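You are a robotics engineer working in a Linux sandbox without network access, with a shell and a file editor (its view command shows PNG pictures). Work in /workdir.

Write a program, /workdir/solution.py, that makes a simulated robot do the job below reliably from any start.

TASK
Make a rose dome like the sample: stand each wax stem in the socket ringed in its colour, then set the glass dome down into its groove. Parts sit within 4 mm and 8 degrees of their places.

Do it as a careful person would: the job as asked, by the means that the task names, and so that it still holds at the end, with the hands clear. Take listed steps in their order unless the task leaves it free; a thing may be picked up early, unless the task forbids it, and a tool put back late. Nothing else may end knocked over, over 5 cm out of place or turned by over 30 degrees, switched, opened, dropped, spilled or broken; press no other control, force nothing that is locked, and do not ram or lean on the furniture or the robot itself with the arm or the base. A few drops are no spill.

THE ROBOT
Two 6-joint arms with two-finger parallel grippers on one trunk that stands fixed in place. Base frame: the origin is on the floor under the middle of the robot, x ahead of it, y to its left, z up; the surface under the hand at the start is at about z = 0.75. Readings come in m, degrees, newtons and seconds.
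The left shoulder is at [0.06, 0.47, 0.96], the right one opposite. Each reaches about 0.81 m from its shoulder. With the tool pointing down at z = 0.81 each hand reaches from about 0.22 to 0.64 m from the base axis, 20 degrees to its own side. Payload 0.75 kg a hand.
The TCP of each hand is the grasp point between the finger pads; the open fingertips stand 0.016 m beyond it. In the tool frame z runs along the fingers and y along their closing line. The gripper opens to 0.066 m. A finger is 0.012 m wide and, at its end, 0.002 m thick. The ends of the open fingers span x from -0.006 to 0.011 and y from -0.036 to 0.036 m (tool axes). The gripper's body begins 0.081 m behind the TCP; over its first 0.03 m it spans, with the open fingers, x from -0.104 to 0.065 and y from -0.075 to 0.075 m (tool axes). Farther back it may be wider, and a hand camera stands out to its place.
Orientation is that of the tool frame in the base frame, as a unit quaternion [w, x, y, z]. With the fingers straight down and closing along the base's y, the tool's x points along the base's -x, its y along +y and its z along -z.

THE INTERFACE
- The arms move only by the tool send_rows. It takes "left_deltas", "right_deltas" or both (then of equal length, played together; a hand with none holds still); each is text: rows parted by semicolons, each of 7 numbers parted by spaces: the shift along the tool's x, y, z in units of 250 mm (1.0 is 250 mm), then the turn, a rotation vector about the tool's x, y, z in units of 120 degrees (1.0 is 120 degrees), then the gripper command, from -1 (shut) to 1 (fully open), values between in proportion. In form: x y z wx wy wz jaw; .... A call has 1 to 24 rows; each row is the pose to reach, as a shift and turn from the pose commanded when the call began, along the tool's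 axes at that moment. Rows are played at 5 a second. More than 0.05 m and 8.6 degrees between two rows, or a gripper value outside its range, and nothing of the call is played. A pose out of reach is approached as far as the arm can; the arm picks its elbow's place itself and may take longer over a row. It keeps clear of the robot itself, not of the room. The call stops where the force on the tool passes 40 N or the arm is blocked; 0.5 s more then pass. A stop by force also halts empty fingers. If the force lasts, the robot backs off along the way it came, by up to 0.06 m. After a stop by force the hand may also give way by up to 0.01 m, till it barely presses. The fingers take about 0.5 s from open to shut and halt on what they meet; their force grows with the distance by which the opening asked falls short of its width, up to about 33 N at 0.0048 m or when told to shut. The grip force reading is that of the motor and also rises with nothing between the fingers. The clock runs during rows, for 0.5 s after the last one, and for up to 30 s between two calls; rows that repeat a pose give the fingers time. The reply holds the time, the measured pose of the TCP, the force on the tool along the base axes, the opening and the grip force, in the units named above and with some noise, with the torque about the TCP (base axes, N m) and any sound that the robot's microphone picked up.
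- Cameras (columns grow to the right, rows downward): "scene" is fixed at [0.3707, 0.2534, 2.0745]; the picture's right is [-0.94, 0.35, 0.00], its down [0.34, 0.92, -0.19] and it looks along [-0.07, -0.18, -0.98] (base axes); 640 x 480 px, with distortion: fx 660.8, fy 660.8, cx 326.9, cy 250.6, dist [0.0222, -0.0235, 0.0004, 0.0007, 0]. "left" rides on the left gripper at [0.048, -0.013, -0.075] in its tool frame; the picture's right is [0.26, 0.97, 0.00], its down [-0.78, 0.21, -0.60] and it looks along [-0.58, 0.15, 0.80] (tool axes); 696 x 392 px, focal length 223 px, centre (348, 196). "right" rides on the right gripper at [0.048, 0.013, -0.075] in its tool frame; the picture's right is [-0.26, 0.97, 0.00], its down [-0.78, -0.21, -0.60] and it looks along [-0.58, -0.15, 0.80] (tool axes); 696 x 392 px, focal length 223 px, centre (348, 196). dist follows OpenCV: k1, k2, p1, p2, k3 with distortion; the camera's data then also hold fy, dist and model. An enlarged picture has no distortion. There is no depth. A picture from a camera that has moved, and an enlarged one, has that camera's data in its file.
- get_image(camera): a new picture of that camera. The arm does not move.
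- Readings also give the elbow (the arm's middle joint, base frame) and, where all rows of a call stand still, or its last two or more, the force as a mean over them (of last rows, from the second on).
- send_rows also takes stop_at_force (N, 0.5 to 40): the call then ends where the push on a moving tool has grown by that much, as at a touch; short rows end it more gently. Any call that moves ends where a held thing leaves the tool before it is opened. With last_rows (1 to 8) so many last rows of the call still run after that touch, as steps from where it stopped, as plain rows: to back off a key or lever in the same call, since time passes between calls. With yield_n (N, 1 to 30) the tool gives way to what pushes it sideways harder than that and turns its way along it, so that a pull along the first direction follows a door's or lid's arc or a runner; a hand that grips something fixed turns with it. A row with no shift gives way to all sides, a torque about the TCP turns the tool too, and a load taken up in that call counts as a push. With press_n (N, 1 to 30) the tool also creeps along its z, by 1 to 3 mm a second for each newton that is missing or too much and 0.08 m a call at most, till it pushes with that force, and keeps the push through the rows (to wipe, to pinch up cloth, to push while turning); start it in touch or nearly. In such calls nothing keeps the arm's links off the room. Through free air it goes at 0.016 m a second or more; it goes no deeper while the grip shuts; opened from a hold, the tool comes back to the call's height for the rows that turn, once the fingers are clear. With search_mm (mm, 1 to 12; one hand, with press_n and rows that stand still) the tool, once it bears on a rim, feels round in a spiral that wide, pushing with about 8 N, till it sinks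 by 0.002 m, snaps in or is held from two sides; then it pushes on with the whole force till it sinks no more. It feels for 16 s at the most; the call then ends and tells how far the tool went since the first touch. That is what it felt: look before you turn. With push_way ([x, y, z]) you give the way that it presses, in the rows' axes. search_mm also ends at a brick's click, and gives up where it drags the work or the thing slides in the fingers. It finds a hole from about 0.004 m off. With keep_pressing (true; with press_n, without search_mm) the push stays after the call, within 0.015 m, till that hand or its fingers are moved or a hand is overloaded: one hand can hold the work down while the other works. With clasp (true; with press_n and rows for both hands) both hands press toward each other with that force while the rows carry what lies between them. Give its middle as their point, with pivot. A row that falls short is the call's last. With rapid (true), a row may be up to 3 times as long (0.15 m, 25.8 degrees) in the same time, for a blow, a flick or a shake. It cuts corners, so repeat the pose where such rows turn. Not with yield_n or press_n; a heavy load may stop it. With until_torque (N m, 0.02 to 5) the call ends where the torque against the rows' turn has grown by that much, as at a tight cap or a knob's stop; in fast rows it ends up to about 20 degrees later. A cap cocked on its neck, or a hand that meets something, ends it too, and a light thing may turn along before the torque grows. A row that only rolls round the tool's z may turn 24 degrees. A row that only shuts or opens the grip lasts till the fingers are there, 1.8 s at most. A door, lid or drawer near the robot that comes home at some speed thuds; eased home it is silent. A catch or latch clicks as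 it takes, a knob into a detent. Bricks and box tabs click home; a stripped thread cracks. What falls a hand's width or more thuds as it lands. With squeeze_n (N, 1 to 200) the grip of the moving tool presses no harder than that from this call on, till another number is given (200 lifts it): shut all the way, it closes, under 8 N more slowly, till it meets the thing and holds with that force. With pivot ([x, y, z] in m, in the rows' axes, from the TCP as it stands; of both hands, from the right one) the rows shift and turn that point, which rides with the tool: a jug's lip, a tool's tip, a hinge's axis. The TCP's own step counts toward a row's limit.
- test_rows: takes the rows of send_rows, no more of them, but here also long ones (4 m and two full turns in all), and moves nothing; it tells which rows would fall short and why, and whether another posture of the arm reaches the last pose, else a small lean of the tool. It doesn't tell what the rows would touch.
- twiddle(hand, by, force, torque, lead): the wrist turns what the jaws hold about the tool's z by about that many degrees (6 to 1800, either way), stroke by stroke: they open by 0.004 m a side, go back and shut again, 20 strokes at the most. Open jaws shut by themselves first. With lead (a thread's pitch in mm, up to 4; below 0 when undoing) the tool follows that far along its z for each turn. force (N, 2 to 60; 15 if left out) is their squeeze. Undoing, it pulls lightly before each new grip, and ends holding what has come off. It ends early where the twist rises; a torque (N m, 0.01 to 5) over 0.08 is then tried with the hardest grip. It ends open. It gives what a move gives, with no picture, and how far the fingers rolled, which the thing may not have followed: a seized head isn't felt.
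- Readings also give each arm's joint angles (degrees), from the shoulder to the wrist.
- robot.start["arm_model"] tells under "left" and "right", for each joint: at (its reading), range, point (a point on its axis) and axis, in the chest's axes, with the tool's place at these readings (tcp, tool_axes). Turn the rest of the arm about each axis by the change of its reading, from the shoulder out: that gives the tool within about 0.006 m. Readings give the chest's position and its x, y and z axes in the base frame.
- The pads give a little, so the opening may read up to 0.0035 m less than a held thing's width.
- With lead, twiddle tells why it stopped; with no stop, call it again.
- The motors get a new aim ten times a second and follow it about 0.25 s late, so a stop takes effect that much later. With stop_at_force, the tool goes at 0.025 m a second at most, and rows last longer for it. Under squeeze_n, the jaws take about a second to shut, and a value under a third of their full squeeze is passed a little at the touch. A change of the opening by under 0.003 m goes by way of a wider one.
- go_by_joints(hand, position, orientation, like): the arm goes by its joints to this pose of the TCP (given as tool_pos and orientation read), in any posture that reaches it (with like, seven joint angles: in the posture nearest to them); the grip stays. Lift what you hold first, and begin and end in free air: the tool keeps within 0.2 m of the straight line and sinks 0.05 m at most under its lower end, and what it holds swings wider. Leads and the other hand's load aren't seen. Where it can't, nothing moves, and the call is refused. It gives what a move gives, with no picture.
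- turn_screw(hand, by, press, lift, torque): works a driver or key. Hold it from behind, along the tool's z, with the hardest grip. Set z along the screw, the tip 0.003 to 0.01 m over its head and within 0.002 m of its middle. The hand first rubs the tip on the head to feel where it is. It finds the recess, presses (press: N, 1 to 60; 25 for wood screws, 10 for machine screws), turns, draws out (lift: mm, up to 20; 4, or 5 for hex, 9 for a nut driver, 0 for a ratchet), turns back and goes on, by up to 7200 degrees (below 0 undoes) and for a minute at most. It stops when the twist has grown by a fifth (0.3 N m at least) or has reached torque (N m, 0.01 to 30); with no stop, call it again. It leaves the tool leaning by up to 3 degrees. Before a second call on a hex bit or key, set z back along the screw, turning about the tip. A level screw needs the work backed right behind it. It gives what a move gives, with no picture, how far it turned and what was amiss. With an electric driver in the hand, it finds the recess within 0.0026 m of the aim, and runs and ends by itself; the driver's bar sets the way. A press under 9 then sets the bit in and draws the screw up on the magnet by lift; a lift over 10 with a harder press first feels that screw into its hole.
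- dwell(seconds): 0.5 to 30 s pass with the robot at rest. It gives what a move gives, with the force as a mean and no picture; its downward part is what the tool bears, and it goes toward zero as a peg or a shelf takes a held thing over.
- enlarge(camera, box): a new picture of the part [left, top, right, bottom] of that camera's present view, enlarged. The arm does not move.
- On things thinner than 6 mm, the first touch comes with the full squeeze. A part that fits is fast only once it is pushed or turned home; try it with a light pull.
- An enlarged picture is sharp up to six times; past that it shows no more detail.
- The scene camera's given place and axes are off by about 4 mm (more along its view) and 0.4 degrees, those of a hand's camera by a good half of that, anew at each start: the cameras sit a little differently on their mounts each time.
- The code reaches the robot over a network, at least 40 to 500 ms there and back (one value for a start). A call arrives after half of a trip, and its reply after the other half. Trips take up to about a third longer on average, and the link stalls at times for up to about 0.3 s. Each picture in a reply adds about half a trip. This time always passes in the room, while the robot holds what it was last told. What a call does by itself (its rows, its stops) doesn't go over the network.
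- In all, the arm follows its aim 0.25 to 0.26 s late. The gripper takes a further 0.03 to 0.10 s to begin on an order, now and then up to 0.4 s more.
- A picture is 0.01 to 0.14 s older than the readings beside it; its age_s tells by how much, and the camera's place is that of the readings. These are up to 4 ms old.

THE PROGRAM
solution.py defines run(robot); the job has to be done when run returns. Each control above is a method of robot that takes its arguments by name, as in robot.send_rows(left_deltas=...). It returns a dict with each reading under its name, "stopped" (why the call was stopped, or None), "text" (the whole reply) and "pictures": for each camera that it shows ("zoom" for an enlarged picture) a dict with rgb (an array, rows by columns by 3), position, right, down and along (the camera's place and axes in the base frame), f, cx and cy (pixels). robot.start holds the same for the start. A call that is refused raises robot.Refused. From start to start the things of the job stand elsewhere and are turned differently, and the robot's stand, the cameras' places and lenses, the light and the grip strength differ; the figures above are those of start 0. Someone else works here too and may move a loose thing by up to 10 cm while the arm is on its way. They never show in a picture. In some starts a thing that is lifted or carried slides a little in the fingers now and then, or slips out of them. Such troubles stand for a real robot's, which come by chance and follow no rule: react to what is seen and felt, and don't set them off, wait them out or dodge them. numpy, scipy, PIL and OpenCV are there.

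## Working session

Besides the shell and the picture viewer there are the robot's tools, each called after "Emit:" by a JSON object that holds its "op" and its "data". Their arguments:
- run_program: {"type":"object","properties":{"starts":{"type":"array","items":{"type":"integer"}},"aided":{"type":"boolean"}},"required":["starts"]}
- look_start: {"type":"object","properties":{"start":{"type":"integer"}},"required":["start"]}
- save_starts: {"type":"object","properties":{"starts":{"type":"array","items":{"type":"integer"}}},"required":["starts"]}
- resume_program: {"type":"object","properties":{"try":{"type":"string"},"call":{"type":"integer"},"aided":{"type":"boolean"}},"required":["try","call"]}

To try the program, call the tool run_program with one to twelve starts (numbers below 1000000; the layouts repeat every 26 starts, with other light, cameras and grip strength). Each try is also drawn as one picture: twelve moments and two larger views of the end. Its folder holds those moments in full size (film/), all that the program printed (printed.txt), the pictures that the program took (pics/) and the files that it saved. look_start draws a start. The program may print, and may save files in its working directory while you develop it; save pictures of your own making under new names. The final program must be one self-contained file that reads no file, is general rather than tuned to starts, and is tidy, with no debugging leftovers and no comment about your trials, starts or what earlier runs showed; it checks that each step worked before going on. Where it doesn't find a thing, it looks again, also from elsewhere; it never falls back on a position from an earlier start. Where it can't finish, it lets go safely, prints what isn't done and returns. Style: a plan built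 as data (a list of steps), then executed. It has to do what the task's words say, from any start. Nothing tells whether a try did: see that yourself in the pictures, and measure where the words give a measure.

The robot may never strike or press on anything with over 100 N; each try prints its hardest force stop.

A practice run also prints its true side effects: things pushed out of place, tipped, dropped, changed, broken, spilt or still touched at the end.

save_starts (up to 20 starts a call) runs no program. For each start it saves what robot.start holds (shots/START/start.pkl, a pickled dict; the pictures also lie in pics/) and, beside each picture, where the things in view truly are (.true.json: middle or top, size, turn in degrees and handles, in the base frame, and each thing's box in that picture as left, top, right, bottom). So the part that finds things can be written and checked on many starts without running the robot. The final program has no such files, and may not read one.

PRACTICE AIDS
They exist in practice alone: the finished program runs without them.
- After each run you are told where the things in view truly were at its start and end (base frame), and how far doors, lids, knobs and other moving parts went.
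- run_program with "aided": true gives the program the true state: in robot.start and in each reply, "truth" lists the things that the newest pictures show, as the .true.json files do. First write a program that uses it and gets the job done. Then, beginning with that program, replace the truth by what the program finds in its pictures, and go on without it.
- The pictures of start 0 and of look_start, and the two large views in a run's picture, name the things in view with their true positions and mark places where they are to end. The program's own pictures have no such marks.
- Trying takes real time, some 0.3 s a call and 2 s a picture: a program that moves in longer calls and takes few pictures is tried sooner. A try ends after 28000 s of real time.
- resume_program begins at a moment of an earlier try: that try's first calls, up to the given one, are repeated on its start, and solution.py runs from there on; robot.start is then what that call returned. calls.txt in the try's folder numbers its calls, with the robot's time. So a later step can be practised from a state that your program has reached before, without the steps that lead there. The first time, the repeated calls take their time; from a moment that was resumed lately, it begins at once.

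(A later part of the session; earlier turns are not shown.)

View /workdir/dev/m.png

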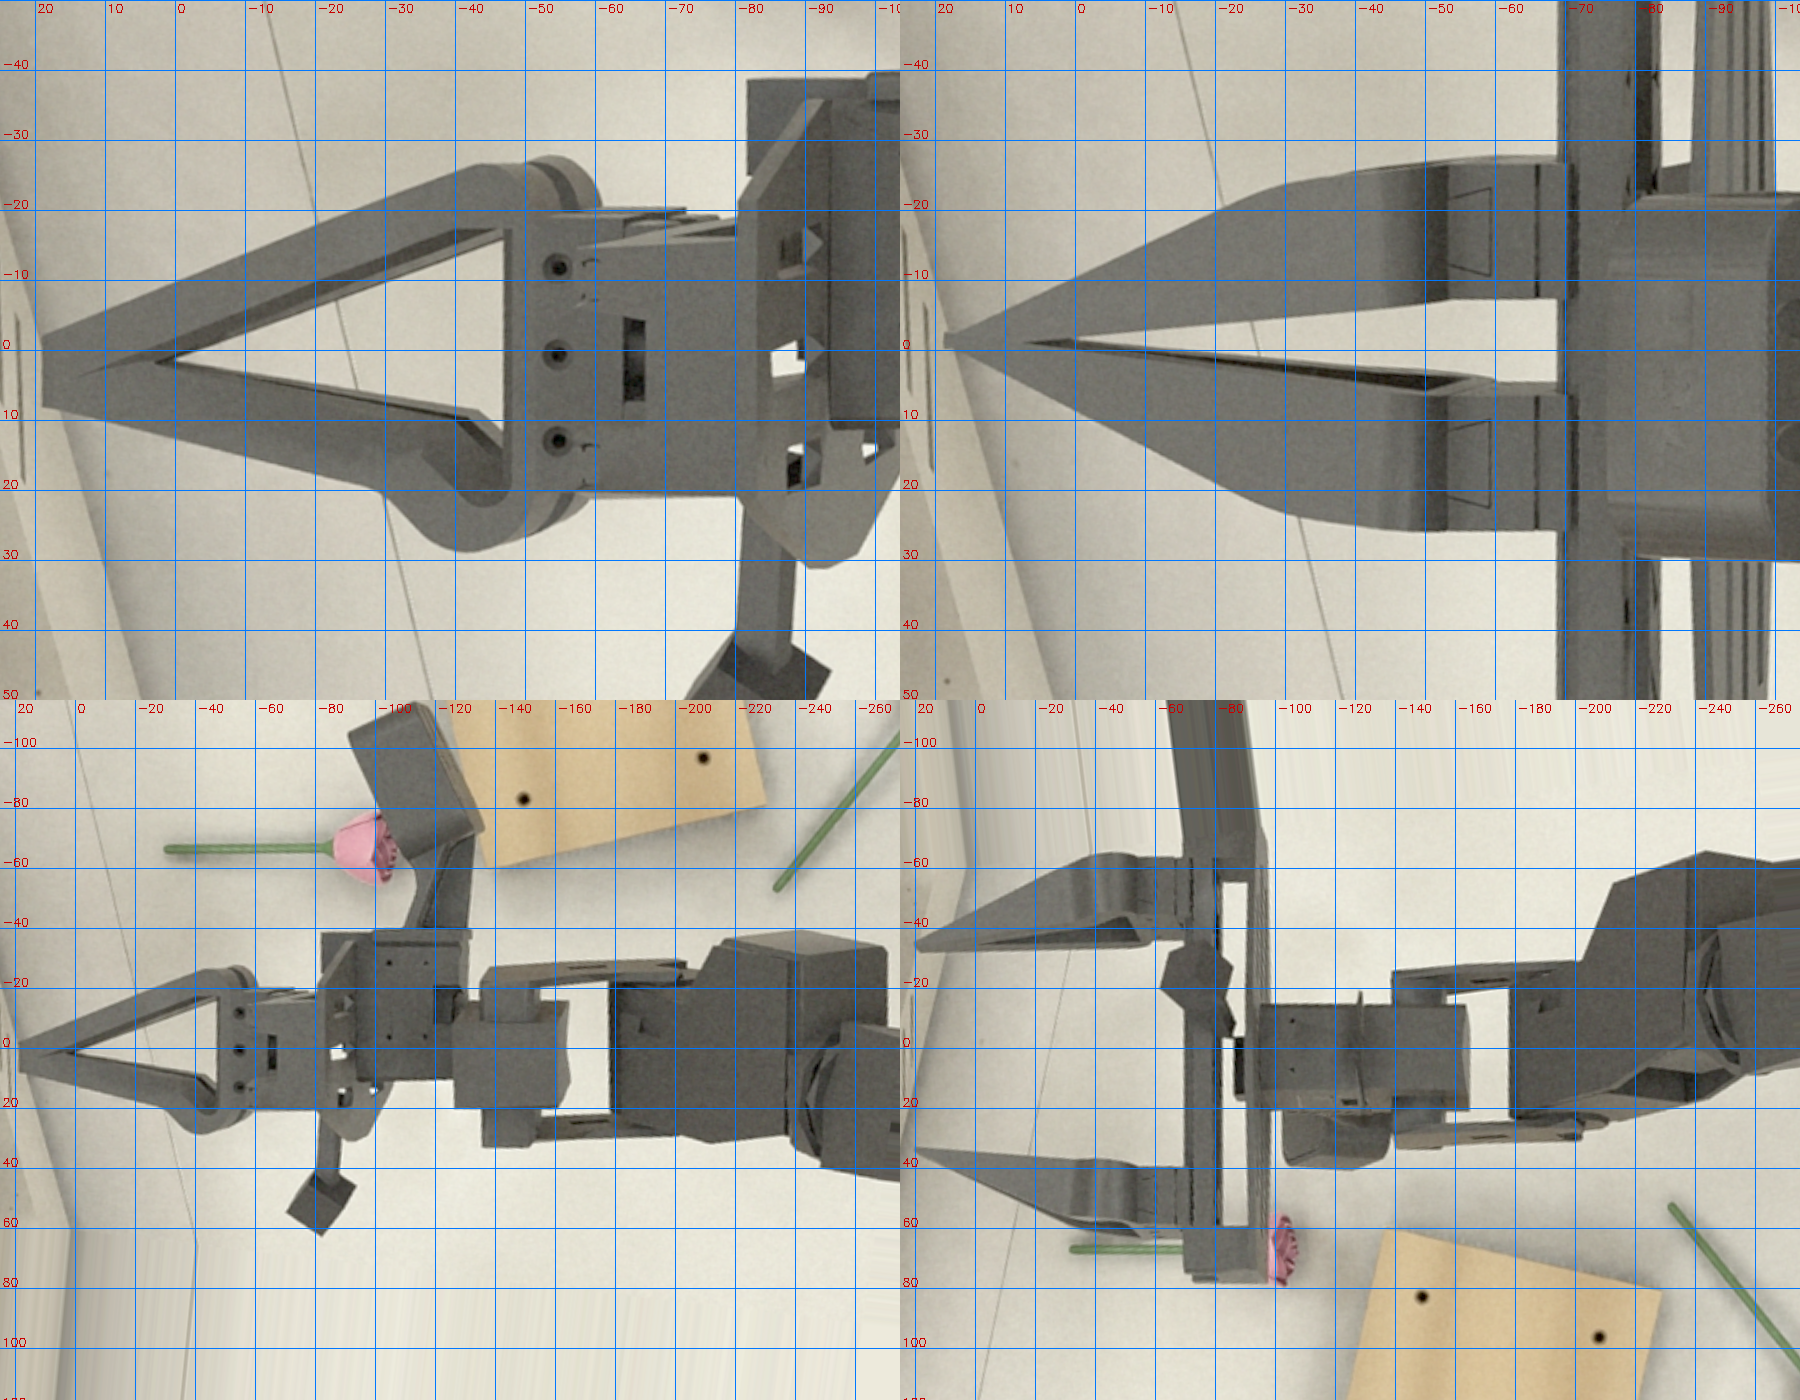

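```bash
mkdir -p /workdir/src; cd /workdir
cat > src/10_geometry.py <<'E'
"""Builds a rose dome: stands six wax stems in their sockets and sets the glass dome over them.

The arms are first calibrated on the plinth's coloured rings. Every part is then located
in several pictures before it is gripped, located again in the fingers, steered into
its place by sight and checked there. Units are metres and radians.
"""
import itertools
from dataclasses import dataclass, replace

import cv2
import numpy as np
from scipy.optimize import least_squares
from scipy.spatial.transform import Rotation

rad, deg, norm = np.radians, np.degrees, np.linalg.norm

TABLE = 0.75
UP = np.array([0.0, 0.0, 1.0])


class Setback(Exception):
    """An action did not have the effect it should have had."""


# ---------------------------------------------------------------- geometry

def unit(v):
    return v / np.maximum(norm(v, axis=-1, keepdims=True), 1e-12)


def angle_between(a, b):
    return np.arccos(np.clip(np.sum(unit(a) * unit(b), axis=-1), -1, 1))


def heading(angle):
    return np.stack([np.cos(angle), np.sin(angle), np.zeros_like(angle)], axis=-1)


def rot_y(angle):
    c, s = np.cos(angle), np.sin(angle)
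    return np.array([[c, 0, s], [0, 1.0, 0], [-s, 0, c]])


def rot_z(angle):
    c, s = np.cos(angle), np.sin(angle)
    return np.array([[c, -s, 0], [s, c, 0], [0, 0, 1.0]])


def rot(vector):
    return cv2.Rodrigues(np.array(vector, float))[0]


def rotvec(matrix):
    return Rotation.from_matrix(matrix).as_rotvec()


def swing(a, b):
    """The smallest rotation that takes direction a to direction b."""
    return rot(unit(np.cross(a, b)) * angle_between(a, b))


def pose(rotation=np.eye(3), position=(0, 0, 0)):
    """A 4 x 4 transform, or a stack of them."""
    rotation, position = np.asarray(rotation), np.asarray(position)
    out = np.zeros(np.broadcast_shapes(rotation.shape[:-2], position.shape[:-1]) + (4, 4))
    out[..., :3, :3], out[..., :3, 3], out[..., 3, 3] = rotation, position, 1
    return out


def inverse(frame):
    return np.linalg.inv(frame)


def apply(frame, points):
    """Points (n x 3) carried by a transform, or by each of a stack."""
    return points @ np.swapaxes(frame[..., :3, :3], -1, -2) + frame[..., None, :3, 3]


def shifted(frame, shift):
    return pose(frame[..., :3, :3], frame[..., :3, 3] + shift)


def turned_about(point, rotation):
    return pose(rotation, point - rotation @ point)


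def blend(a, b, share):
    """The pose a share of the way from a to b."""
    turn = rot(rotvec(a[:3, :3].T @ b[:3, :3]) * share)
    return pose(a[:3, :3] @ turn, a[:3, 3] + (b[:3, 3] - a[:3, 3]) * share)


def circle(radius, height, count):
    return radius * heading(np.arange(count) * 2 * np.pi / count) + height * UP


def ramp(x, zero, one):
    return np.clip((x - zero) / (one - zero), 0, 1)

E
cat > src/20_arm.py <<'E'

# ---------------------------------------------------------------- arms

UPPER_ARM = np.array([0.05955, 0.0, 0.3])
FOREARM = 0.3
WRIST_TO_TCP = 0.1998
JOINT_LOW = rad([-175, -104, 2, -175, -105, -175])
JOINT_HIGH = rad([175, 70, 178, 175, 126, 175])
FULL_OPENING = 0.066
HAND_LENS = (222.8, 348.0, 196.0, (696, 392))

# Expected size of each error that calibration finds: joint zeros, camera shift and
# turn, base shift and turn, joint flex per N m.
ERROR_SIZE = np.array([rad(2.5)] * 6 + [0.003] * 3 + [rad(0.3)] * 3
                      + [0.012, 0.012, 0.003] + [rad(0.3), rad(0.3), rad(0.6)] + [0.002] * 6)


class Arm:
    """One arm. Its `tip` frame has the tool's axes and lies midway between the fingers' ends."""

    def __init__(self, robot, name):
        self.robot, self.name = robot, name
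        self.side = side = 1 if name == "right" else -1
        start = robot.start
        self.shoulder = np.round(np.add(start["chest position"],
                                        start["arm_model"][name]["point"][1]), 3)
        axes = [[-0.2566 * side, 0.9665, 0], [-0.7752, -0.2058 * side, -0.5973],
                [-0.5773, -0.1532 * side, 0.802]]
        self.mount = pose(rot(rotvec(np.transpose(axes))), [0.0477, 0.0127 * side, -0.0747])
        self.tip_mount = pose(position=[0.0039, 0, 0.015])
        self.errors = np.zeros(len(ERROR_SIZE))
        self.jaw = start[name + "_opening"]
        self.read(start)
        self.command = self.links(self.q)[0]

    # Kinematics

    def links(self, q):
        """The nominal tool pose, and a point on and the direction of each joint's axis."""
        turret = rot_z(self.side * q[0])
        elbow = self.shoulder + turret @ rot_y(q[1]) @ UPPER_ARM
        forearm = turret @ rot_y(q[1] + q[2])
        wrist = elbow + FOREARM * forearm[:, 2]
        rolled = forearm @ rot_z(self.side * q[3])
        tool = rolled @ rot_y(q[4]) @ rot_z(self.side * q[5])
        points = np.array([self.shoulder, self.shoulder, elbow, wrist, wrist, wrist])
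        axes = np.array([self.side * UP, turret[:, 1], turret[:, 1], self.side * forearm[:, 2],
                         rolled[:, 1], self.side * tool[:, 2]])
        return pose(tool, wrist + WRIST_TO_TCP * tool[:, 2]), points, axes

    def gravity(self, q):
        """The torque that the arm's own weight puts on each joint."""
        tool, points, axes = self.links(q)
        shoulder, elbow, wrist = points[1:4]
        mass = np.array([0, 0.8, 0.32, 0.41, 0.12, 0.6])
        centre = np.array([shoulder, 0.3 * shoulder + 0.7 * elbow, 0.65 * elbow + 0.35 * wrist,
                           0.16 * elbow + 0.84 * wrist, wrist + 0.045 * tool[:3, 2],
                           tool[:3] @ [-0.012, 0, -0.095, 1]])
        carried = np.triu(np.ones((6, 6))) * mass
        lever = carried @ centre - carried.sum(1)[:, None] * points
        return 9.81 * (lever[:, 0] * axes[:, 1] - lever[:, 1] * axes[:, 0])

    def friction(self, q):
        """Middle and half width of the band, about its command, in which each joint can rest."""
        torque = self.gravity(q)
        sag = np.array([0, 0.1, 0, 0.05, 0, 0]) + torque * [0, 0.162, 0.115, 0.95, 0.3, 0]
        band = np.array([0.19, 0.5, 0.62, 0.25, 0.23, 0.3]) + abs(torque) * [0, 0.055, 0, 0, 0, 0]
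        return rad(sag), rad(band)

    def base(self, errors):
        return shifted(turned_about(self.shoulder, rot(errors[15:18])), errors[12:15])

    def tool_at(self, q, errors):
        return self.base(errors) @ self.links(q + errors[:6] + errors[18:] * self.gravity(q))[0]

    def camera_mount(self, errors):
        return pose(rot(errors[9:12]) @ self.mount[:3, :3], self.mount[:3, 3] + errors[6:9])

    def tip_at(self, q):
        return self.tool_at(q, self.errors) @ self.tip_mount

    @property
    def tip(self):
        return self.tip_at(self.q)

    @property
    def eye(self):
        """The camera's pose in the tip frame."""
        return inverse(self.tip_mount) @ self.camera_mount(self.errors)

    def postures(self, tips):
        """For a stack of tip poses, the joint angles with the wrist bent either way
        (n x 2 x 6); NaN where out of reach. Flex is left out."""
        tools = inverse(self.base(self.errors)) @ tips @ inverse(self.tip_mount)
        wrist = tools[:, :3, 3] - WRIST_TO_TCP * tools[:, :3, 2] - self.shoulder
        upper, crank = norm(UPPER_ARM), np.arctan2(UPPER_ARM[0], UPPER_ARM[2])
        span = norm(wrist, axis=1)
        span = np.where((span < upper + FOREARM - 1e-4) & (span > 0.15), span, np.nan)
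        bearing = np.arctan2(wrist[:, 1], wrist[:, 0])
        dip = np.arctan2(norm(wrist[:, :2], axis=1), wrist[:, 2])
        lift = dip - np.arccos((upper**2 + span**2 - FOREARM**2) / (2 * upper * span)) - crank
        pitch = dip + np.arccos((FOREARM**2 + span**2 - upper**2) / (2 * FOREARM * span))
        along = heading(bearing) * np.sin(pitch)[:, None] + UP * np.cos(pitch)[:, None]
        across = heading(bearing + np.pi / 2)
        m = np.stack([np.cross(across, along), across, along], axis=1) @ tools[:, :3, :3]
        q = np.stack([np.stack([self.side * bearing, lift, pitch - lift,
                                self.side * np.arctan2(way * m[:, 1, 2], way * m[:, 0, 2]),
                                way * np.arccos(np.clip(m[:, 2, 2], -1, 1)),
                                self.side * np.arctan2(way * m[:, 2, 1], -way * m[:, 2, 0])], axis=1)
                      for way in (1, -1)], axis=1) - self.errors[:6]
        inside = np.all((q > JOINT_LOW + rad(3)) & (q < JOINT_HIGH - rad(3)), axis=2)
        return np.where(inside[..., None], q, np.nan)

    def joints_for(self, tip, near):
        """The joint readings nearest to `near` that give this tip pose."""
        options = [q for q in self.postures(tip[None])[0] if np.isfinite(q[0])]
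        if not options:
            raise Setback(f"the {self.name} arm cannot reach a pose")
        q = min(options, key=lambda q: norm(q - near))
        return q - self.errors[18:] * self.gravity(q)

    # Motion

    def read(self, reply):
        """Takes over the readings, sharpening the joint angles with the finer positions."""
        q = rad(np.delete(reply[self.name + "_joint angles"], 2))
        tool, points, axes = self.links(q)
        at_tool = np.cross(axes, tool[:3, 3] - points).T
        at_elbow = np.cross(axes, points[2] - points).T * [1, 1, 0, 0, 0, 0]
        slopes = np.vstack([at_tool / 1e-4, at_elbow / 2.5e-4, np.eye(6) / rad(0.04)])
        gaps = np.concatenate([(reply[self.name + "_tool_pos"] - tool[:3, 3]) / 1e-4,
                               (reply[self.name + "_elbow"] - points[2]) / 2.5e-4, np.zeros(6)])
        self.q = q + np.linalg.lstsq(slopes, gaps, rcond=None)[0]
        self.opening = reply[self.name + "_opening"]

    def play(self, commands, jaws=None, **options):
        """Sends commanded tool poses as rows."""
        jaws = [self.jaw] * len(commands) if jaws is None else jaws
        for first in range(0, len(commands), 24):
            origin, rows = inverse(self.command), []
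            for self.command, self.jaw in zip(commands[first:first + 24], jaws[first:]):
                step = origin @ self.command
                row = [*step[:3, 3] / 0.25, *rotvec(step[:3, :3]) / rad(120),
                       np.clip(2 * self.jaw / FULL_OPENING - 1, -1, 1)]
                rows.append(" ".join(f"{x:.6f}" for x in row))
            reply = self.robot.send_rows(**{self.name + "_deltas": "; ".join(rows)}, **options)
            self.take_reply(reply)

    def take_reply(self, reply):
        self.read(reply)
        if reply["stopped"]:
            self.command = self.links(self.q - self.friction(self.q)[0])[0]
            raise Setback(f"the {self.name} arm was stopped: {reply['stopped']}")

    def swing_to(self, q):
        """A long move through free air, by the joints."""
        sag, band = self.friction(q)
        aim = q - sag + 0.7 * band * np.sign(q - self.q)
        command = self.links(aim)[0]
        x, y, z, w = Rotation.from_matrix(command[:3, :3]).as_quat().tolist()
        reply = self.robot.go_by_joints(hand=self.name, position=command[:3, 3].tolist(),
                                        orientation=[w, x, y, z],
                                        like=np.insert(deg(aim), 2, 0).tolist())
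        self.command = command
        self.take_reply(reply)

    def follow(self, path, trim=0.0):
        """Runs through joint angles, leading each moving joint by its friction."""
        commands, last, before = [], self.command, self.q
        travel = np.sum(np.abs(np.diff([self.q, *path], axis=0)), axis=0)
        for q in path:
            sag, band = self.friction(q)
            lead = np.sign(q - before) * ramp(travel, rad(0.01), rad(0.03))
            command = self.links(q - sag + lead * (band + trim))[0]
            step = inverse(last) @ command
            parts = int(max(norm(step[:3, 3]) / 0.045, norm(rotvec(step[:3, :3])) / rad(8))) + 1
            commands += [blend(last, command, (k + 1) / parts) for k in range(parts)]
            last, before = command, q
        self.play(commands)

    def glide(self, target, speed=0.06):
        """Moves the tip along a straight line, easing in and out."""
        origin = self.tip
        way = max(norm(target[:3, 3] - origin[:3, 3]),
                  0.1 * norm(rotvec(origin[:3, :3].T @ target[:3, :3])))
        count = int(np.ceil(5 * way / speed)) + 2
        path = [self.q]
        for share in np.sin(np.linspace(0, np.pi / 2, count + 1)[1:]) ** 1.5:
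            path.append(self.joints_for(blend(origin, target, share), path[-1]))
            if np.max(abs(path[-1] - path[-2])) > rad(40):
                raise Setback(f"the {self.name} wrist would have to flip")
        self.follow(path[1:])

    def settle(self, target, tolerance=0.0006, point=np.zeros(3), rounds=4):
        """Corrects what friction has left, until a point of the tip frame is in its place."""
        trim, last = np.zeros(6), np.zeros(6)
        for _ in range(rounds):
            if norm(((self.tip - target) @ [*point, 1])[:3]) < tolerance:
                return
            gap = self.joints_for(target, self.q) - self.q
            trim = np.where(gap * last > 0, trim + 0.7 * np.minimum(abs(gap), rad(0.2)), 0)
            self.follow([self.q + share * gap for share in (0.3, 0.75, 1)], trim)
            last = gap

    def set_jaw(self, width, rows=1, **options):
        widths = np.linspace(self.jaw, width, rows + 1)[1:]
        self.play([self.command] * rows, list(widths), **options)

E
cat > dev/hook.py <<'E'


# ---- dev hook
import pickle as _pk, time as _tm, traceback as _tb
np.set_printoptions(precision=4, suppress=True, linewidth=200)
LOG=[]; NOTES=[]
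class _Spy:
    def __init__(s,robot):
        s._r=robot; s.Refused=robot.Refused; s.start=robot.start; s.n=0; s.truth=robot.start.get('truth'); s.t=0; s.last=None
        LOG.append(('start',{},s._strip(robot.start)))
    def _strip(s,r):
        r=dict(r); r['pictures']={c:{k:v for k,v in p.items() if k!='rgb'} for c,p in r.get('pictures',{}).items()}; return r
    def __getattr__(s,name):
        def call(**kw):
            try: r=getattr(s._r,name)(**kw)
            except s.Refused as e:
                LOG.append((name,kw,'refused: '+str(e))); print('   REFUSED',name,e); raise
            s.n+=1; s.t=r.get('t',s.t); s.last=r
            if r.get('truth'): s.truth=r['truth']
            for k in r:
                if 'sound' in k or 'hear' in k or 'short' in k: print('   [%d] %s: %s'%(s.n,k,r[k]))
            if r.get('stopped'): print('   [%d] STOPPED %s'%(s.n,r['stopped']))
            LOG.append((name,kw,s._strip(r))); return r
        return call
_run=run
def run(robot):
    global SPY
    SPY=_Spy(robot); t=_tm.time(); c=_tm.process_time()
    try: _run(SPY)
    except Exception: print(_tb.format_exc())
    finally:
        _pk.dump((LOG,NOTES),open('log.pkl','wb')); print('real %.0f s, cpu %.0f s'%(_tm.time()-t,_tm.process_time()-c))
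E
cat > dev/build.py <<'E'
import sys,glob
parts=sorted(glob.glob('/workdir/src/*.py'))
src=''.join(open(p).read() for p in parts)
open('/workdir/dev/sol.py','w').write(src)
src+=''.join('\n'+open(p).read() for p in sys.argv[1:])
compile(src,'solution.py','exec')
open('/workdir/solution.py','w').write(src.rstrip()+'\n'); print(len(src.splitlines()),'lines')
E
cat > dev/x_survey.py <<'E'
def run(robot):
    for n in ('left','right'):
        a=Arm(robot,n)
        a.glide(shifted(a.tip,UP*max(0,1.02-a.tip[2,3])),.15)
        a.swing_to(rad([-35,-25,100,0,105,0]))
        print(a.tip[:3,3])
    robot.get_image(camera='scene')
    for x in (0,304):
        for y in (0,228):
            robot.enlarge(camera='scene',box=[x,y,x+336,y+252])
E
python3 dev/build.py dev/x_survey.py dev/hook.py; python3 -c "
import pickle
for s in range(26):
    d=pickle.load(open(f'shots/{s}/start.pkl','rb')); print(d['left_tool_pos'],d['right_tool_pos'],d['pictures']['right']['f'],end=' | ')
"
```

```text
351 lines
[0.2792, 0.0725, 1.0619] [0.3226, -0.1419, 0.9998] 222.8 | [0.3874, 0.1538, 0.9668] [0.3281, -0.1298, 1.0262] 222.8 | [0.3471, 0.3433, 1.0145] [0.2868, 0.0217, 0.9651] 222.8 | [0.375, 0.2589, 0.9905] [0.3362, -0.106, 0.9933] 222.8 | [0.3249, 0.7185, 1.0511] [0.3335, -0.1137, 1.0061] 222.8 | [0.3749, 0.3892, 0.9913] [0.3503, -0.0327, 0.9656] 222.8 | [0.3311, 0.2539, 1.0369] [0.3431, -0.0804, 1.0067] 222.8 | [0.3288, 0.1269, 1.0358] [0.3332, -0.116, 1.0401] 222.8 | [0.4306, 0.2893, 1.0283] [0.3535, -0.6835, 1.0441] 222.8 | [0.3422, 0.2393, 0.9933] [0.3462, -0.0603, 0.9655] 222.8 | [0.4168, 0.3333, 1.0518] [0.351, -0.0306, 0.9653] 222.8 | [0.4054, 0.2326, 0.9998] [0.3425, -0.0812, 1.0377] 222.8 | [0.3509, 0.2736, 1.0809] [0.3482, -0.0534, 0.9657] 222.8 | [0.3474, 0.0551, 1.0283] [0.3916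, -0.3385, 1.0028] 222.8 | [0.2599, 0.1268, 1.0758] [0.2779, -0.0781, 1.09] 222.8 | [0.3381, 0.2448, 1.0959] [0.3503, -0.0374, 1.0096] 222.8 | [0.3445, 0.0754, 1.0256] [0.354, -0.2199, 1.0607] 222.8 | [0.3117, 0.1676, 1.0896] [0.3306, -0.123, 1.0491] 222.8 | [0.3541, 0.222, 1.0411] [0.3315, -0.1188, 0.9871] 222.8 | [0.2615, 0.1238, 1.0837] [0.3226, -0.142, 1.0079] 222.8 | [0.3861, 0.2754, 1.0055] [0.3408, -0.0891, 1.0201] 222.8 | [0.4528, 0.3056, 1.0124] [0.341, -0.0885, 0.9997] 222.8 | [0.3624, 0.3299, 1.0371] [0.3476, -0.051, 0.9659] 222.8 | [0.4177, 0.3402, 1.0705] [0.3388, -0.0964, 0.991] 222.8 | [0.3823, 0.1666, 0.9876] [0.2662, -0.1107, 1.0634] 222.8 | [0.3663, 0.2002, 1.0379] [0.2782, -0.0764, 1.0553] 222.8 | 
```

Emit:
{"op": "run_program", "data": {"starts": [0,1,2,3,4,5,6,7,8,9,10,11], "aided": true}}

```text
start 0: the program ran to its end; ended at 9 s after 9 calls; force stops 0; side effects: none; picture: runs/006_start0/film.png
truly, at the start (base frame, m): yellow wax rose stem middle [0.356, -0.127, 0.759], turned -51.0 degrees; pink wax rose stem middle [0.541, 0.234, 0.759], turned -103.0 degrees; red wax rose stem middle [0.315, 0.259, 0.758], turned -53.0 degrees; green leaf sprig middle [0.308, 0.124, 0.756], turned -14.0 degrees; green leaf sprig middle [0.334, -0.032, 0.756], turned -17.0 degrees; green leaf sprig middle [0.345, 0.019, 0.756], turned 133.0 degrees; glass dome middle [0.491, -0.17, 0.833], turned 146.0 degrees; walnut plinth middle [0.445, -0.02, 0.764], turned -90.0 degrees; finished sample middle [0.439, -0.365, 0.838], turned -90.0 degrees; drying block middle [0.41, 0.175, 0.762], turned -90.0 degrees; warming plate cord middle [0.649, -0.24, 0.757]
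truly, at the end (base frame, m): yellow wax rose stem middle [0.356, -0.127, 0.759], turned -51.0 degrees; pink wax rose stem middle [0.541, 0.234, 0.759], turned -103.0 degrees; red wax rose stem middle [0.315, 0.259, 0.758], turned -53.0 degrees; green leaf sprig middle [0.308, 0.124, 0.756], turned -14.0 degrees; green leaf sprig middle [0.334, -0.032, 0.756], turned -17.0 degrees; green leaf sprig middle [0.345, 0.019, 0.756], turned 133.0 degrees; glass dome middle [0.491, -0.17, 0.833], turned 146.0 degrees; finished sample middle [0.439, -0.365, 0.838], turned -90.0 degrees
[0.2341 0.592  1.1204]
[ 0.2333 -0.5929  1.1199]
real 9 s, cpu 0 s

start 1: the program ran to its end; ended at 8 s after 9 calls; force stops 0; side effects: none; picture: runs/006_start1/film.png
truly, at the start (base frame, m): yellow wax rose stem middle [0.458, 0.083, 0.759], turned -1.0 degrees; pink wax rose stem middle [0.281, 0.015, 0.759], turned -67.0 degrees; red wax rose stem middle [0.525, 0.021, 0.759], turned 15.0 degrees; green leaf sprig middle [0.261, 0.15, 0.756], turned -38.0 degrees; green leaf sprig middle [0.459, 0.136, 0.756], turned 138.0 degrees; green leaf sprig middle [0.435, 0.362, 0.756], turned 152.0 degrees; glass dome middle [0.491, -0.226, 0.833], turned -95.0 degrees; drying block middle [0.36, 0.175, 0.762], turned -90.0 degrees; walnut plinth middle [0.395, -0.02, 0.764], turned -90.0 degrees; finished sample middle [0.389, -0.365, 0.838], turned -90.0 degrees; warming plate middle [0.688, 0.263, 0.804], turned -88.0 degrees; fan button middle [0.704, 0.041, 0.779], slid to -0.0 (shut 0.0, open 0.002); warming plate cord middle [0.599, -0.24, 0.757]; blue hand fan middle [0.725, 0.047, 0.768], turned -74.0 degrees; fan rotor middle [0.773, 0.061,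 0.768], turned to 0.0 degrees (shut 0.0, open 360.0)
truly, at the end (base frame, m): yellow wax rose stem middle [0.458, 0.083, 0.759], turned -1.0 degrees; pink wax rose stem middle [0.281, 0.015, 0.759], turned -67.0 degrees; red wax rose stem middle [0.525, 0.021, 0.759], turned 15.0 degrees; green leaf sprig middle [0.261, 0.15, 0.756], turned -38.0 degrees; green leaf sprig middle [0.459, 0.136, 0.756], turned 138.0 degrees; green leaf sprig middle [0.435, 0.362, 0.756], turned 152.0 degrees; glass dome middle [0.491, -0.226, 0.833], turned -95.0 degrees; finished sample middle [0.389, -0.365, 0.838], turned -90.0 degrees
truly, parts that move: fan button slides from 0 (shut) to 2 (open) mm: -0 at the start, -0 to -0 on the way, -0 at the end; fan rotor turns from 0 (shut) to 360 (open) degrees: 0 at the start, 0 to 0 on the way, 0 at the end
[0.2346 0.5914 1.1193]
[ 0.2344 -0.5922  1.12  ]
real 12 s, cpu 0 s

start 2: the program ran to its end; ended at 3 s after 2 calls; force stops 0; side effects: none; picture: runs/006_start2/film.png
truly, at the start (base frame, m): yellow wax rose stem middle [0.428, 0.423, 0.759], turned 109.0 degrees; pink wax rose stem middle [0.546, 0.33, 0.759], turned 17.0 degrees; red wax rose stem middle [0.591, 0.387, 0.759], turned -110.0 degrees; green leaf sprig middle [0.607, 0.183, 0.756], turned -172.0 degrees; green leaf sprig middle [0.34, 0.248, 0.756], turned 5.0 degrees; green leaf sprig middle [0.601, 0.254, 0.756], turned 96.0 degrees; glass dome middle [0.465, -0.086, 0.833], turned -143.0 degrees; drying block middle [0.46, 0.275, 0.762], turned -90.0 degrees; walnut plinth middle [0.495, 0.08, 0.764], turned -90.0 degrees; finished sample middle [0.489, -0.265, 0.838], turned -90.0 degrees
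truly, at the end (base frame, m): yellow wax rose stem middle [0.428, 0.423, 0.759], turned 109.0 degrees; pink wax rose stem middle [0.546, 0.33, 0.759], turned 17.0 degrees; red wax rose stem middle [0.591, 0.387, 0.759], turned -110.0 degrees; green leaf sprig middle [0.607, 0.183, 0.756], turned -172.0 degrees; green leaf sprig middle [0.34, 0.248, 0.756], turned 5.0 degrees; green leaf sprig middle [0.601, 0.254, 0.756], turned 96.0 degrees; glass dome middle [0.465, -0.086, 0.833], turned -143.0 degrees; walnut plinth middle [0.495, 0.08, 0.764], turned -90.0 degrees; drying block middle [0.46, 0.275, 0.762], turned -90.0 degrees; finished sample middle [0.489, -0.265, 0.838], turned -90.0 degrees
[0.2343 0.5921 1.1205]
Traceback (most recent call last):
  File "solution.py", line 348, in run
    try: _run(SPY)
         ~~~~^^^^^
  File "solution.py", line 312, in run
    a.glide(shifted(a.tip,UP*max(0,1.02-a.tip[2,3])),.15)
    ~~~~~~~^^^^^^^^^^^^^^^^^^^^^^^^^^^^^^^^^^^^^^^^^^^^^^
  File "solution.py", line 288, in glide
    path.append(self.joints_for(blend(origin, target, share), path[-1]))
                ~~~~~~~~~~~~~~~^^^^^^^^^^^^^^^^^^^^^^^^^^^^^^^^^^^^^^^^
  File "solution.py", line 217, in joints_for
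    raise Setback(f"the {self.name} arm cannot reach a pose")
<run_path>.Setback: the right arm cannot reach a pose

real 2 s, cpu 0 s

start 3: the program ran to its end; ended at 9 s after 9 calls; force stops 0; side effects: none; picture: runs/006_start3/film.png
truly, at the start (base frame, m): yellow wax rose stem middle [0.292, 0.279, 0.773], turned -89.0 degrees; pink wax rose stem middle [0.256, -0.1, 0.759], turned -168.0 degrees; red wax rose stem middle [0.532, 0.109, 0.759], turned -12.0 degrees; green leaf sprig middle [0.269, 0.032, 0.756], turned 77.0 degrees; green leaf sprig middle [0.469, 0.094, 0.756], turned 145.0 degrees; green leaf sprig middle [0.284, -0.019, 0.756], turned -82.0 degrees; glass dome middle [0.343, -0.219, 0.833], turned -85.0 degrees; drying block middle [0.328, 0.193, 0.762], turned -81.0 degrees; walnut plinth middle [0.395, -0.02, 0.764], turned -90.0 degrees; finished sample middle [0.389, -0.365, 0.838], turned -90.0 degrees; warming plate middle [0.688, 0.263, 0.804], turned -88.0 degrees; warming plate cord middle [0.599, -0.24, 0.757]; fan button middle [0.704, 0.041, 0.779], slid to -0.0 (shut 0.0, open 0.002)
truly, at the end (base frame, m): yellow wax rose stem middle [0.292, 0.279, 0.773], turned -89.0 degrees; pink wax rose stem middle [0.256, -0.1, 0.759], turned -168.0 degrees; red wax rose stem middle [0.532, 0.109, 0.759], turned -12.0 degrees; green leaf sprig middle [0.269, 0.032, 0.756], turned 77.0 degrees; green leaf sprig middle [0.469, 0.094, 0.756], turned 145.0 degrees; green leaf sprig middle [0.284, -0.019, 0.756], turned -82.0 degrees; glass dome middle [0.343, -0.219, 0.833], turned -85.0 degrees; finished sample middle [0.389, -0.365, 0.838], turned -90.0 degrees
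truly, parts that move: fan button slides from 0 (shut) to 2 (open) mm: -0 at the start, -0 to -0 on the way, -0 at the end
[0.2348 0.5918 1.1197]
[ 0.2345 -0.5927  1.1203]
real 9 s, cpu 0 s

start 4: the program ran to its end; ended at 7 s after 9 calls; force stops 0; side effects: none; picture: runs/006_start4/film.png
truly, at the start (base frame, m): yellow wax rose stem middle [0.388, 0.029, 0.759], turned -78.0 degrees; pink wax rose stem middle [0.636, 0.132, 0.759], turned -24.0 degrees; red wax rose stem middle [0.589, -0.098, 0.759], turned 39.0 degrees; green leaf sprig middle [0.491, 0.112, 0.756], turned 105.0 degrees; green leaf sprig middle [0.605, 0.273, 0.756], turned -124.0 degrees; green leaf sprig middle [0.455, 0.374, 0.756], turned -11.0 degrees; glass dome middle [0.433, -0.171, 0.833], turned -41.0 degrees; finished sample middle [0.489, -0.315, 0.838], turned -90.0 degrees; walnut plinth middle [0.495, 0.03, 0.764], turned -90.0 degrees; drying block middle [0.46, 0.225, 0.762], turned -90.0 degrees
truly, at the end (base frame, m): yellow wax rose stem middle [0.388, 0.029, 0.759], turned -78.0 degrees; pink wax rose stem middle [0.636, 0.132, 0.759], turned -24.0 degrees; red wax rose stem middle [0.589, -0.098, 0.759], turned 39.0 degrees; green leaf sprig middle [0.491, 0.112, 0.756], turned 105.0 degrees; green leaf sprig middle [0.605, 0.273, 0.756], turned -124.0 degrees; green leaf sprig middle [0.455, 0.374, 0.756], turned -11.0 degrees; glass dome middle [0.433, -0.171, 0.833], turned -41.0 degrees
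[0.2352 0.5921 1.1203]
[ 0.2345 -0.5913  1.1202]
real 16 s, cpu 0 s

start 5: the program ran to its end; ended at 10 s after 9 calls; force stops 0; side effects: none; picture: runs/006_start5/film.png
truly, at the start (base frame, m): yellow wax rose stem middle [0.412, 0.383, 0.759], turned -104.0 degrees; pink wax rose stem middle [0.508, 0.342, 0.759], turned 65.0 degrees; red wax rose stem middle [0.498, 0.206, 0.759], turned -143.0 degrees; green leaf sprig middle [0.331, 0.109, 0.756], turned 83.0 degrees; green leaf sprig middle [0.236, 0.169, 0.753], turned -20.0 degrees; green leaf sprig middle [0.295, -0.01, 0.756], turned -72.0 degrees; glass dome middle [0.398, -0.145, 0.833], turned 23.0 degrees; walnut plinth middle [0.395, 0.03, 0.764], turned -90.0 degrees; drying block middle [0.36, 0.225, 0.762], turned -90.0 degrees; finished sample middle [0.389, -0.315, 0.838], turned -90.0 degrees; warming plate cord middle [0.599, -0.19, 0.757]; warming plate middle [0.688, 0.313, 0.804], turned -88.0 degrees; fan button middle [0.704, 0.091, 0.779], slid to -0.0 (shut 0.0, open 0.002); grey petal veiner middle [0.704, 0.535, 0.764], turned -83.0 degrees; blue hand fan middle [0.725, 0.097, 0.768], turned -74.0 degrees; white wax petal middle [0.641, 0.671, 0.77], turned -73.0 degrees
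truly, at the end (base frame, m): yellow wax rose stem middle [0.412, 0.383, 0.759], turned -104.0 degrees; pink wax rose stem middle [0.508, 0.342, 0.759], turned 65.0 degrees; red wax rose stem middle [0.498, 0.206, 0.759], turned -143.0 degrees; green leaf sprig middle [0.331, 0.109, 0.756], turned 83.0 degrees; green leaf sprig middle [0.236, 0.169, 0.753], turned -20.0 degrees; green leaf sprig middle [0.295, -0.01, 0.756], turned -72.0 degrees; glass dome middle [0.398, -0.145, 0.833], turned 23.0 degrees
truly, parts that move: fan button slides from 0 (shut) to 2 (open) mm: -0 at the start, -0 to -0 on the way, -0 at the end
[0.2348 0.5911 1.1204]
[ 0.234  -0.5924  1.12  ]
real 18 s, cpu 0 s

start 6: the program ran to its end; ended at 7 s after 9 calls; force stops 0; side effects: none; picture: runs/006_start6/film.png
truly, at the start (base frame, m): yellow wax rose stem middle [0.245, 0.211, 0.759], turned 159.0 degrees; pink wax rose stem middle [0.279, 0.345, 0.759], turned 102.0 degrees; red wax rose stem middle [0.516, 0.163, 0.759], turned -80.0 degrees; green leaf sprig middle [0.454, 0.291, 0.756], turned 5.0 degrees; green leaf sprig middle [0.382, 0.313, 0.756], turned -72.0 degrees; green leaf sprig middle [0.551, 0.066, 0.756], turned -103.0 degrees; glass dome middle [0.374, -0.187, 0.833], turned -94.0 degrees; walnut plinth middle [0.395, -0.02, 0.764], turned -90.0 degrees; drying block middle [0.36, 0.175, 0.762], turned -90.0 degrees; finished sample middle [0.389, -0.365, 0.838], turned -90.0 degrees; warming plate cord middle [0.599, -0.24, 0.757]; warming plate middle [0.688, 0.263, 0.804], turned -88.0 degrees; fan button middle [0.704, 0.041, 0.779], slid to -0.0 (shut 0.0, open 0.002)
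truly, at the end (base frame, m): yellow wax rose stem middle [0.245, 0.211, 0.759], turned 159.0 degrees; pink wax rose stem middle [0.279, 0.345, 0.759], turned 102.0 degrees; red wax rose stem middle [0.516, 0.163, 0.759], turned -80.0 degrees; green leaf sprig middle [0.454, 0.291, 0.756], turned 5.0 degrees; green leaf sprig middle [0.382, 0.313, 0.756], turned -72.0 degrees; green leaf sprig middle [0.551, 0.066, 0.756], turned -103.0 degrees; glass dome middle [0.374, -0.187, 0.833], turned -94.0 degrees; finished sample middle [0.389, -0.365, 0.838], turned -90.0 degrees
truly, parts that move: fan button slides from 0 (shut) to 2 (open) mm: -0 at the start, -0 to -0 on the way, -0 at the end
[0.2341 0.5927 1.1199]
[ 0.2343 -0.5927  1.12  ]
real 16 s, cpu 0 s

start 7: the program ran to its end; ended at 8 s after 9 calls; force stops 0; side effects: none; picture: runs/006_start7/film.png
truly, at the start (base frame, m): yellow wax rose stem middle [0.421, 0.24, 0.773], turned -101.0 degrees; pink wax rose stem middle [0.26, 0.207, 0.759], turned 162.0 degrees; red wax rose stem middle [0.272, -0.11, 0.759], turned 178.0 degrees; green leaf sprig middle [0.384, 0.07, 0.756], turned 132.0 degrees; green leaf sprig middle [0.519, 0.051, 0.756], turned 104.0 degrees; green leaf sprig middle [0.292, 0.014, 0.756], turned -5.0 degrees; glass dome middle [0.37, -0.195, 0.833], turned -34.0 degrees; drying block middle [0.36, 0.175, 0.762], turned -90.0 degrees; walnut plinth middle [0.395, -0.02, 0.764], turned -90.0 degrees; finished sample middle [0.389, -0.365, 0.838], turned -90.0 degrees; warming plate cord middle [0.599, -0.24, 0.757]; warming plate middle [0.688, 0.263, 0.804], turned -88.0 degrees
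truly, at the end (base frame, m): yellow wax rose stem middle [0.421, 0.24, 0.773], turned -101.0 degrees; pink wax rose stem middle [0.26, 0.207, 0.759], turned 162.0 degrees; red wax rose stem middle [0.272, -0.11, 0.759], turned 178.0 degrees; green leaf sprig middle [0.384, 0.07, 0.756], turned 132.0 degrees; green leaf sprig middle [0.519, 0.051, 0.756], turned 104.0 degrees; green leaf sprig middle [0.292, 0.014, 0.756], turned -5.0 degrees; glass dome middle [0.37, -0.195, 0.833], turned -34.0 degrees; finished sample middle [0.389, -0.365, 0.838], turned -90.0 degrees
[0.2338 0.593  1.1196]
[ 0.235  -0.592   1.1205]
real 12 s, cpu 0 s

start 8: the program ran to its end; ended at 7 s after 9 calls; force stops 0; side effects: none; picture: runs/006_start8/film.png
truly, at the start (base frame, m): yellow wax rose stem middle [0.594, 0.206, 0.759], turned -125.0 degrees; pink wax rose stem middle [0.401, 0.069, 0.759], turned 4.0 degrees; red wax rose stem middle [0.34, 0.266, 0.754], turned 89.0 degrees; green leaf sprig middle [0.465, 0.4, 0.756], turned -128.0 degrees; green leaf sprig middle [0.608, -0.033, 0.756], turned -154.0 degrees; green leaf sprig middle [0.373, -0.053, 0.756], turned 173.0 degrees; glass dome middle [0.533, -0.17, 0.833], turned 166.0 degrees; drying block middle [0.46, 0.225, 0.762], turned -90.0 degrees; walnut plinth middle [0.495, 0.03, 0.764], turned -90.0 degrees; warming plate middle [0.788, 0.313, 0.804], turned -88.0 degrees
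truly, at the end (base frame, m): yellow wax rose stem middle [0.594, 0.206, 0.759], turned -125.0 degrees; pink wax rose stem middle [0.401, 0.069, 0.759], turned 4.0 degrees; red wax rose stem middle [0.34, 0.266, 0.754], turned 89.0 degrees; green leaf sprig middle [0.465, 0.4, 0.756], turned -128.0 degrees; green leaf sprig middle [0.608, -0.033, 0.756], turned -154.0 degrees; green leaf sprig middle [0.373, -0.053, 0.756], turned 173.0 degrees; glass dome middle [0.533, -0.17, 0.833], turned 166.0 degrees
[0.2349 0.5922 1.1198]
[ 0.2349 -0.5922  1.1201]
real 15 s, cpu 0 s

start 9: the program ran to its end; ended at 12 s after 9 calls; force stops 0; side effects: none; picture: runs/006_start9/film.png
truly, at the start (base frame, m): yellow wax rose stem middle [0.358, 0.263, 0.759], turned -174.0 degrees; pink wax rose stem middle [0.38, 0.178, 0.759], turned -19.0 degrees; red wax rose stem middle [0.356, 0.093, 0.757], turned 57.0 degrees; green leaf sprig middle [0.657, 0.254, 0.756], turned -161.0 degrees; green leaf sprig middle [0.568, 0.341, 0.756], turned -100.0 degrees; green leaf sprig middle [0.569, 0.135, 0.756], turned 53.0 degrees; glass dome middle [0.521, -0.199, 0.833], turned 129.0 degrees; walnut plinth middle [0.495, -0.02, 0.764], turned -90.0 degrees; drying block middle [0.46, 0.175, 0.762], turned -90.0 degrees; finished sample middle [0.489, -0.365, 0.838], turned -90.0 degrees
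truly, at the end (base frame, m): yellow wax rose stem middle [0.358, 0.263, 0.759], turned -174.0 degrees; pink wax rose stem middle [0.38, 0.178, 0.759], turned -19.0 degrees; red wax rose stem middle [0.356, 0.093, 0.757], turned 57.0 degrees; green leaf sprig middle [0.657, 0.254, 0.756], turned -161.0 degrees; green leaf sprig middle [0.568, 0.341, 0.756], turned -100.0 degrees; green leaf sprig middle [0.569, 0.135, 0.756], turned 53.0 degrees; glass dome middle [0.521, -0.199, 0.833], turned 129.0 degrees
[0.235  0.5914 1.12  ]
[ 0.2343 -0.5926  1.1202]
real 13 s, cpu 0 s

start 10: the program ran to its end; ended at 8 s after 9 calls; force stops 0; side effects: none; picture: runs/006_start10/film.png
truly, at the start (base frame, m): yellow wax rose stem middle [0.456, 0.313, 0.759], turned -30.0 degrees; pink wax rose stem middle [0.259, 0.107, 0.758], turned -61.0 degrees; red wax rose stem middle [0.241, 0.242, 0.755], turned 119.0 degrees; green leaf sprig middle [0.306, 0.304, 0.756], turned -27.0 degrees; green leaf sprig middle [0.445, 0.226, 0.756], turned 161.0 degrees; green leaf sprig middle [0.295, -0.006, 0.756], turned 63.0 degrees; glass dome middle [0.326, -0.149, 0.833], turned -169.0 degrees; walnut plinth middle [0.395, -0.02, 0.764], turned -90.0 degrees; drying block middle [0.36, 0.175, 0.762], turned -90.0 degrees; finished sample middle [0.389, -0.365, 0.838], turned -90.0 degrees; warming plate middle [0.688, 0.263, 0.804], turned -88.0 degrees; warming plate cord middle [0.599, -0.24, 0.757]; fan button middle [0.704, 0.041, 0.779], slid to -0.0 (shut 0.0, open 0.002); blue hand fan middle [0.725, 0.047, 0.768], turned -74.0 degrees; grey petal veiner middle [0.704, 0.485, 0.764], turned -83.0 degrees
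truly, at the end (base frame, m): yellow wax rose stem middle [0.456, 0.313, 0.759], turned -30.0 degrees; pink wax rose stem middle [0.259, 0.107, 0.758], turned -61.0 degrees; red wax rose stem middle [0.241, 0.242, 0.755], turned 119.0 degrees; green leaf sprig middle [0.306, 0.304, 0.756], turned -27.0 degrees; green leaf sprig middle [0.445, 0.226, 0.756], turned 161.0 degrees; green leaf sprig middle [0.295, -0.006, 0.756], turned 63.0 degrees; glass dome middle [0.326, -0.149, 0.833], turned -169.0 degrees; finished sample middle [0.389, -0.365, 0.838], turned -90.0 degrees
truly, parts that move: fan button slides from 0 (shut) to 2 (open) mm: -0 at the start, -0 to -0 on the way, -0 at the end
[0.2342 0.5929 1.1199]
[ 0.2346 -0.5913  1.1202]
real 8 s, cpu 0 s

start 11: the program ran to its end; ended at 11 s after 9 calls; force stops 0; side effects: none; picture: runs/006_start11/film.png
truly, at the start (base frame, m): yellow wax rose stem middle [0.416, 0.276, 0.759], turned -123.0 degrees; pink wax rose stem middle [0.431, 0.282, 0.759], turned -20.0 degrees; red wax rose stem middle [0.503, 0.421, 0.759], turned -39.0 degrees; green leaf sprig middle [0.646, 0.162, 0.756], turned 134.0 degrees; green leaf sprig middle [0.47, -0.078, 0.756], turned -30.0 degrees; green leaf sprig middle [0.424, -0.011, 0.756], turned 49.0 degrees; glass dome middle [0.626, -0.136, 0.833], turned 100.0 degrees; drying block middle [0.51, 0.225, 0.762], turned -90.0 degrees; walnut plinth middle [0.545, 0.03, 0.764], turned -90.0 degrees; finished sample middle [0.539, -0.315, 0.838], turned -90.0 degrees
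truly, at the end (base frame, m): yellow wax rose stem middle [0.416, 0.276, 0.759], turned -123.0 degrees; pink wax rose stem middle [0.431, 0.282, 0.759], turned -20.0 degrees; red wax rose stem middle [0.503, 0.421, 0.759], turned -39.0 degrees; green leaf sprig middle [0.646, 0.162, 0.756], turned 134.0 degrees; green leaf sprig middle [0.47, -0.078, 0.756], turned -30.0 degrees; green leaf sprig middle [0.424, -0.011, 0.756], turned 49.0 degrees; glass dome middle [0.626, -0.136, 0.833], turned 100.0 degrees
[0.2335 0.5928 1.1205]
[ 0.2349 -0.5922  1.1202]
real 13 s, cpu 0 s
```

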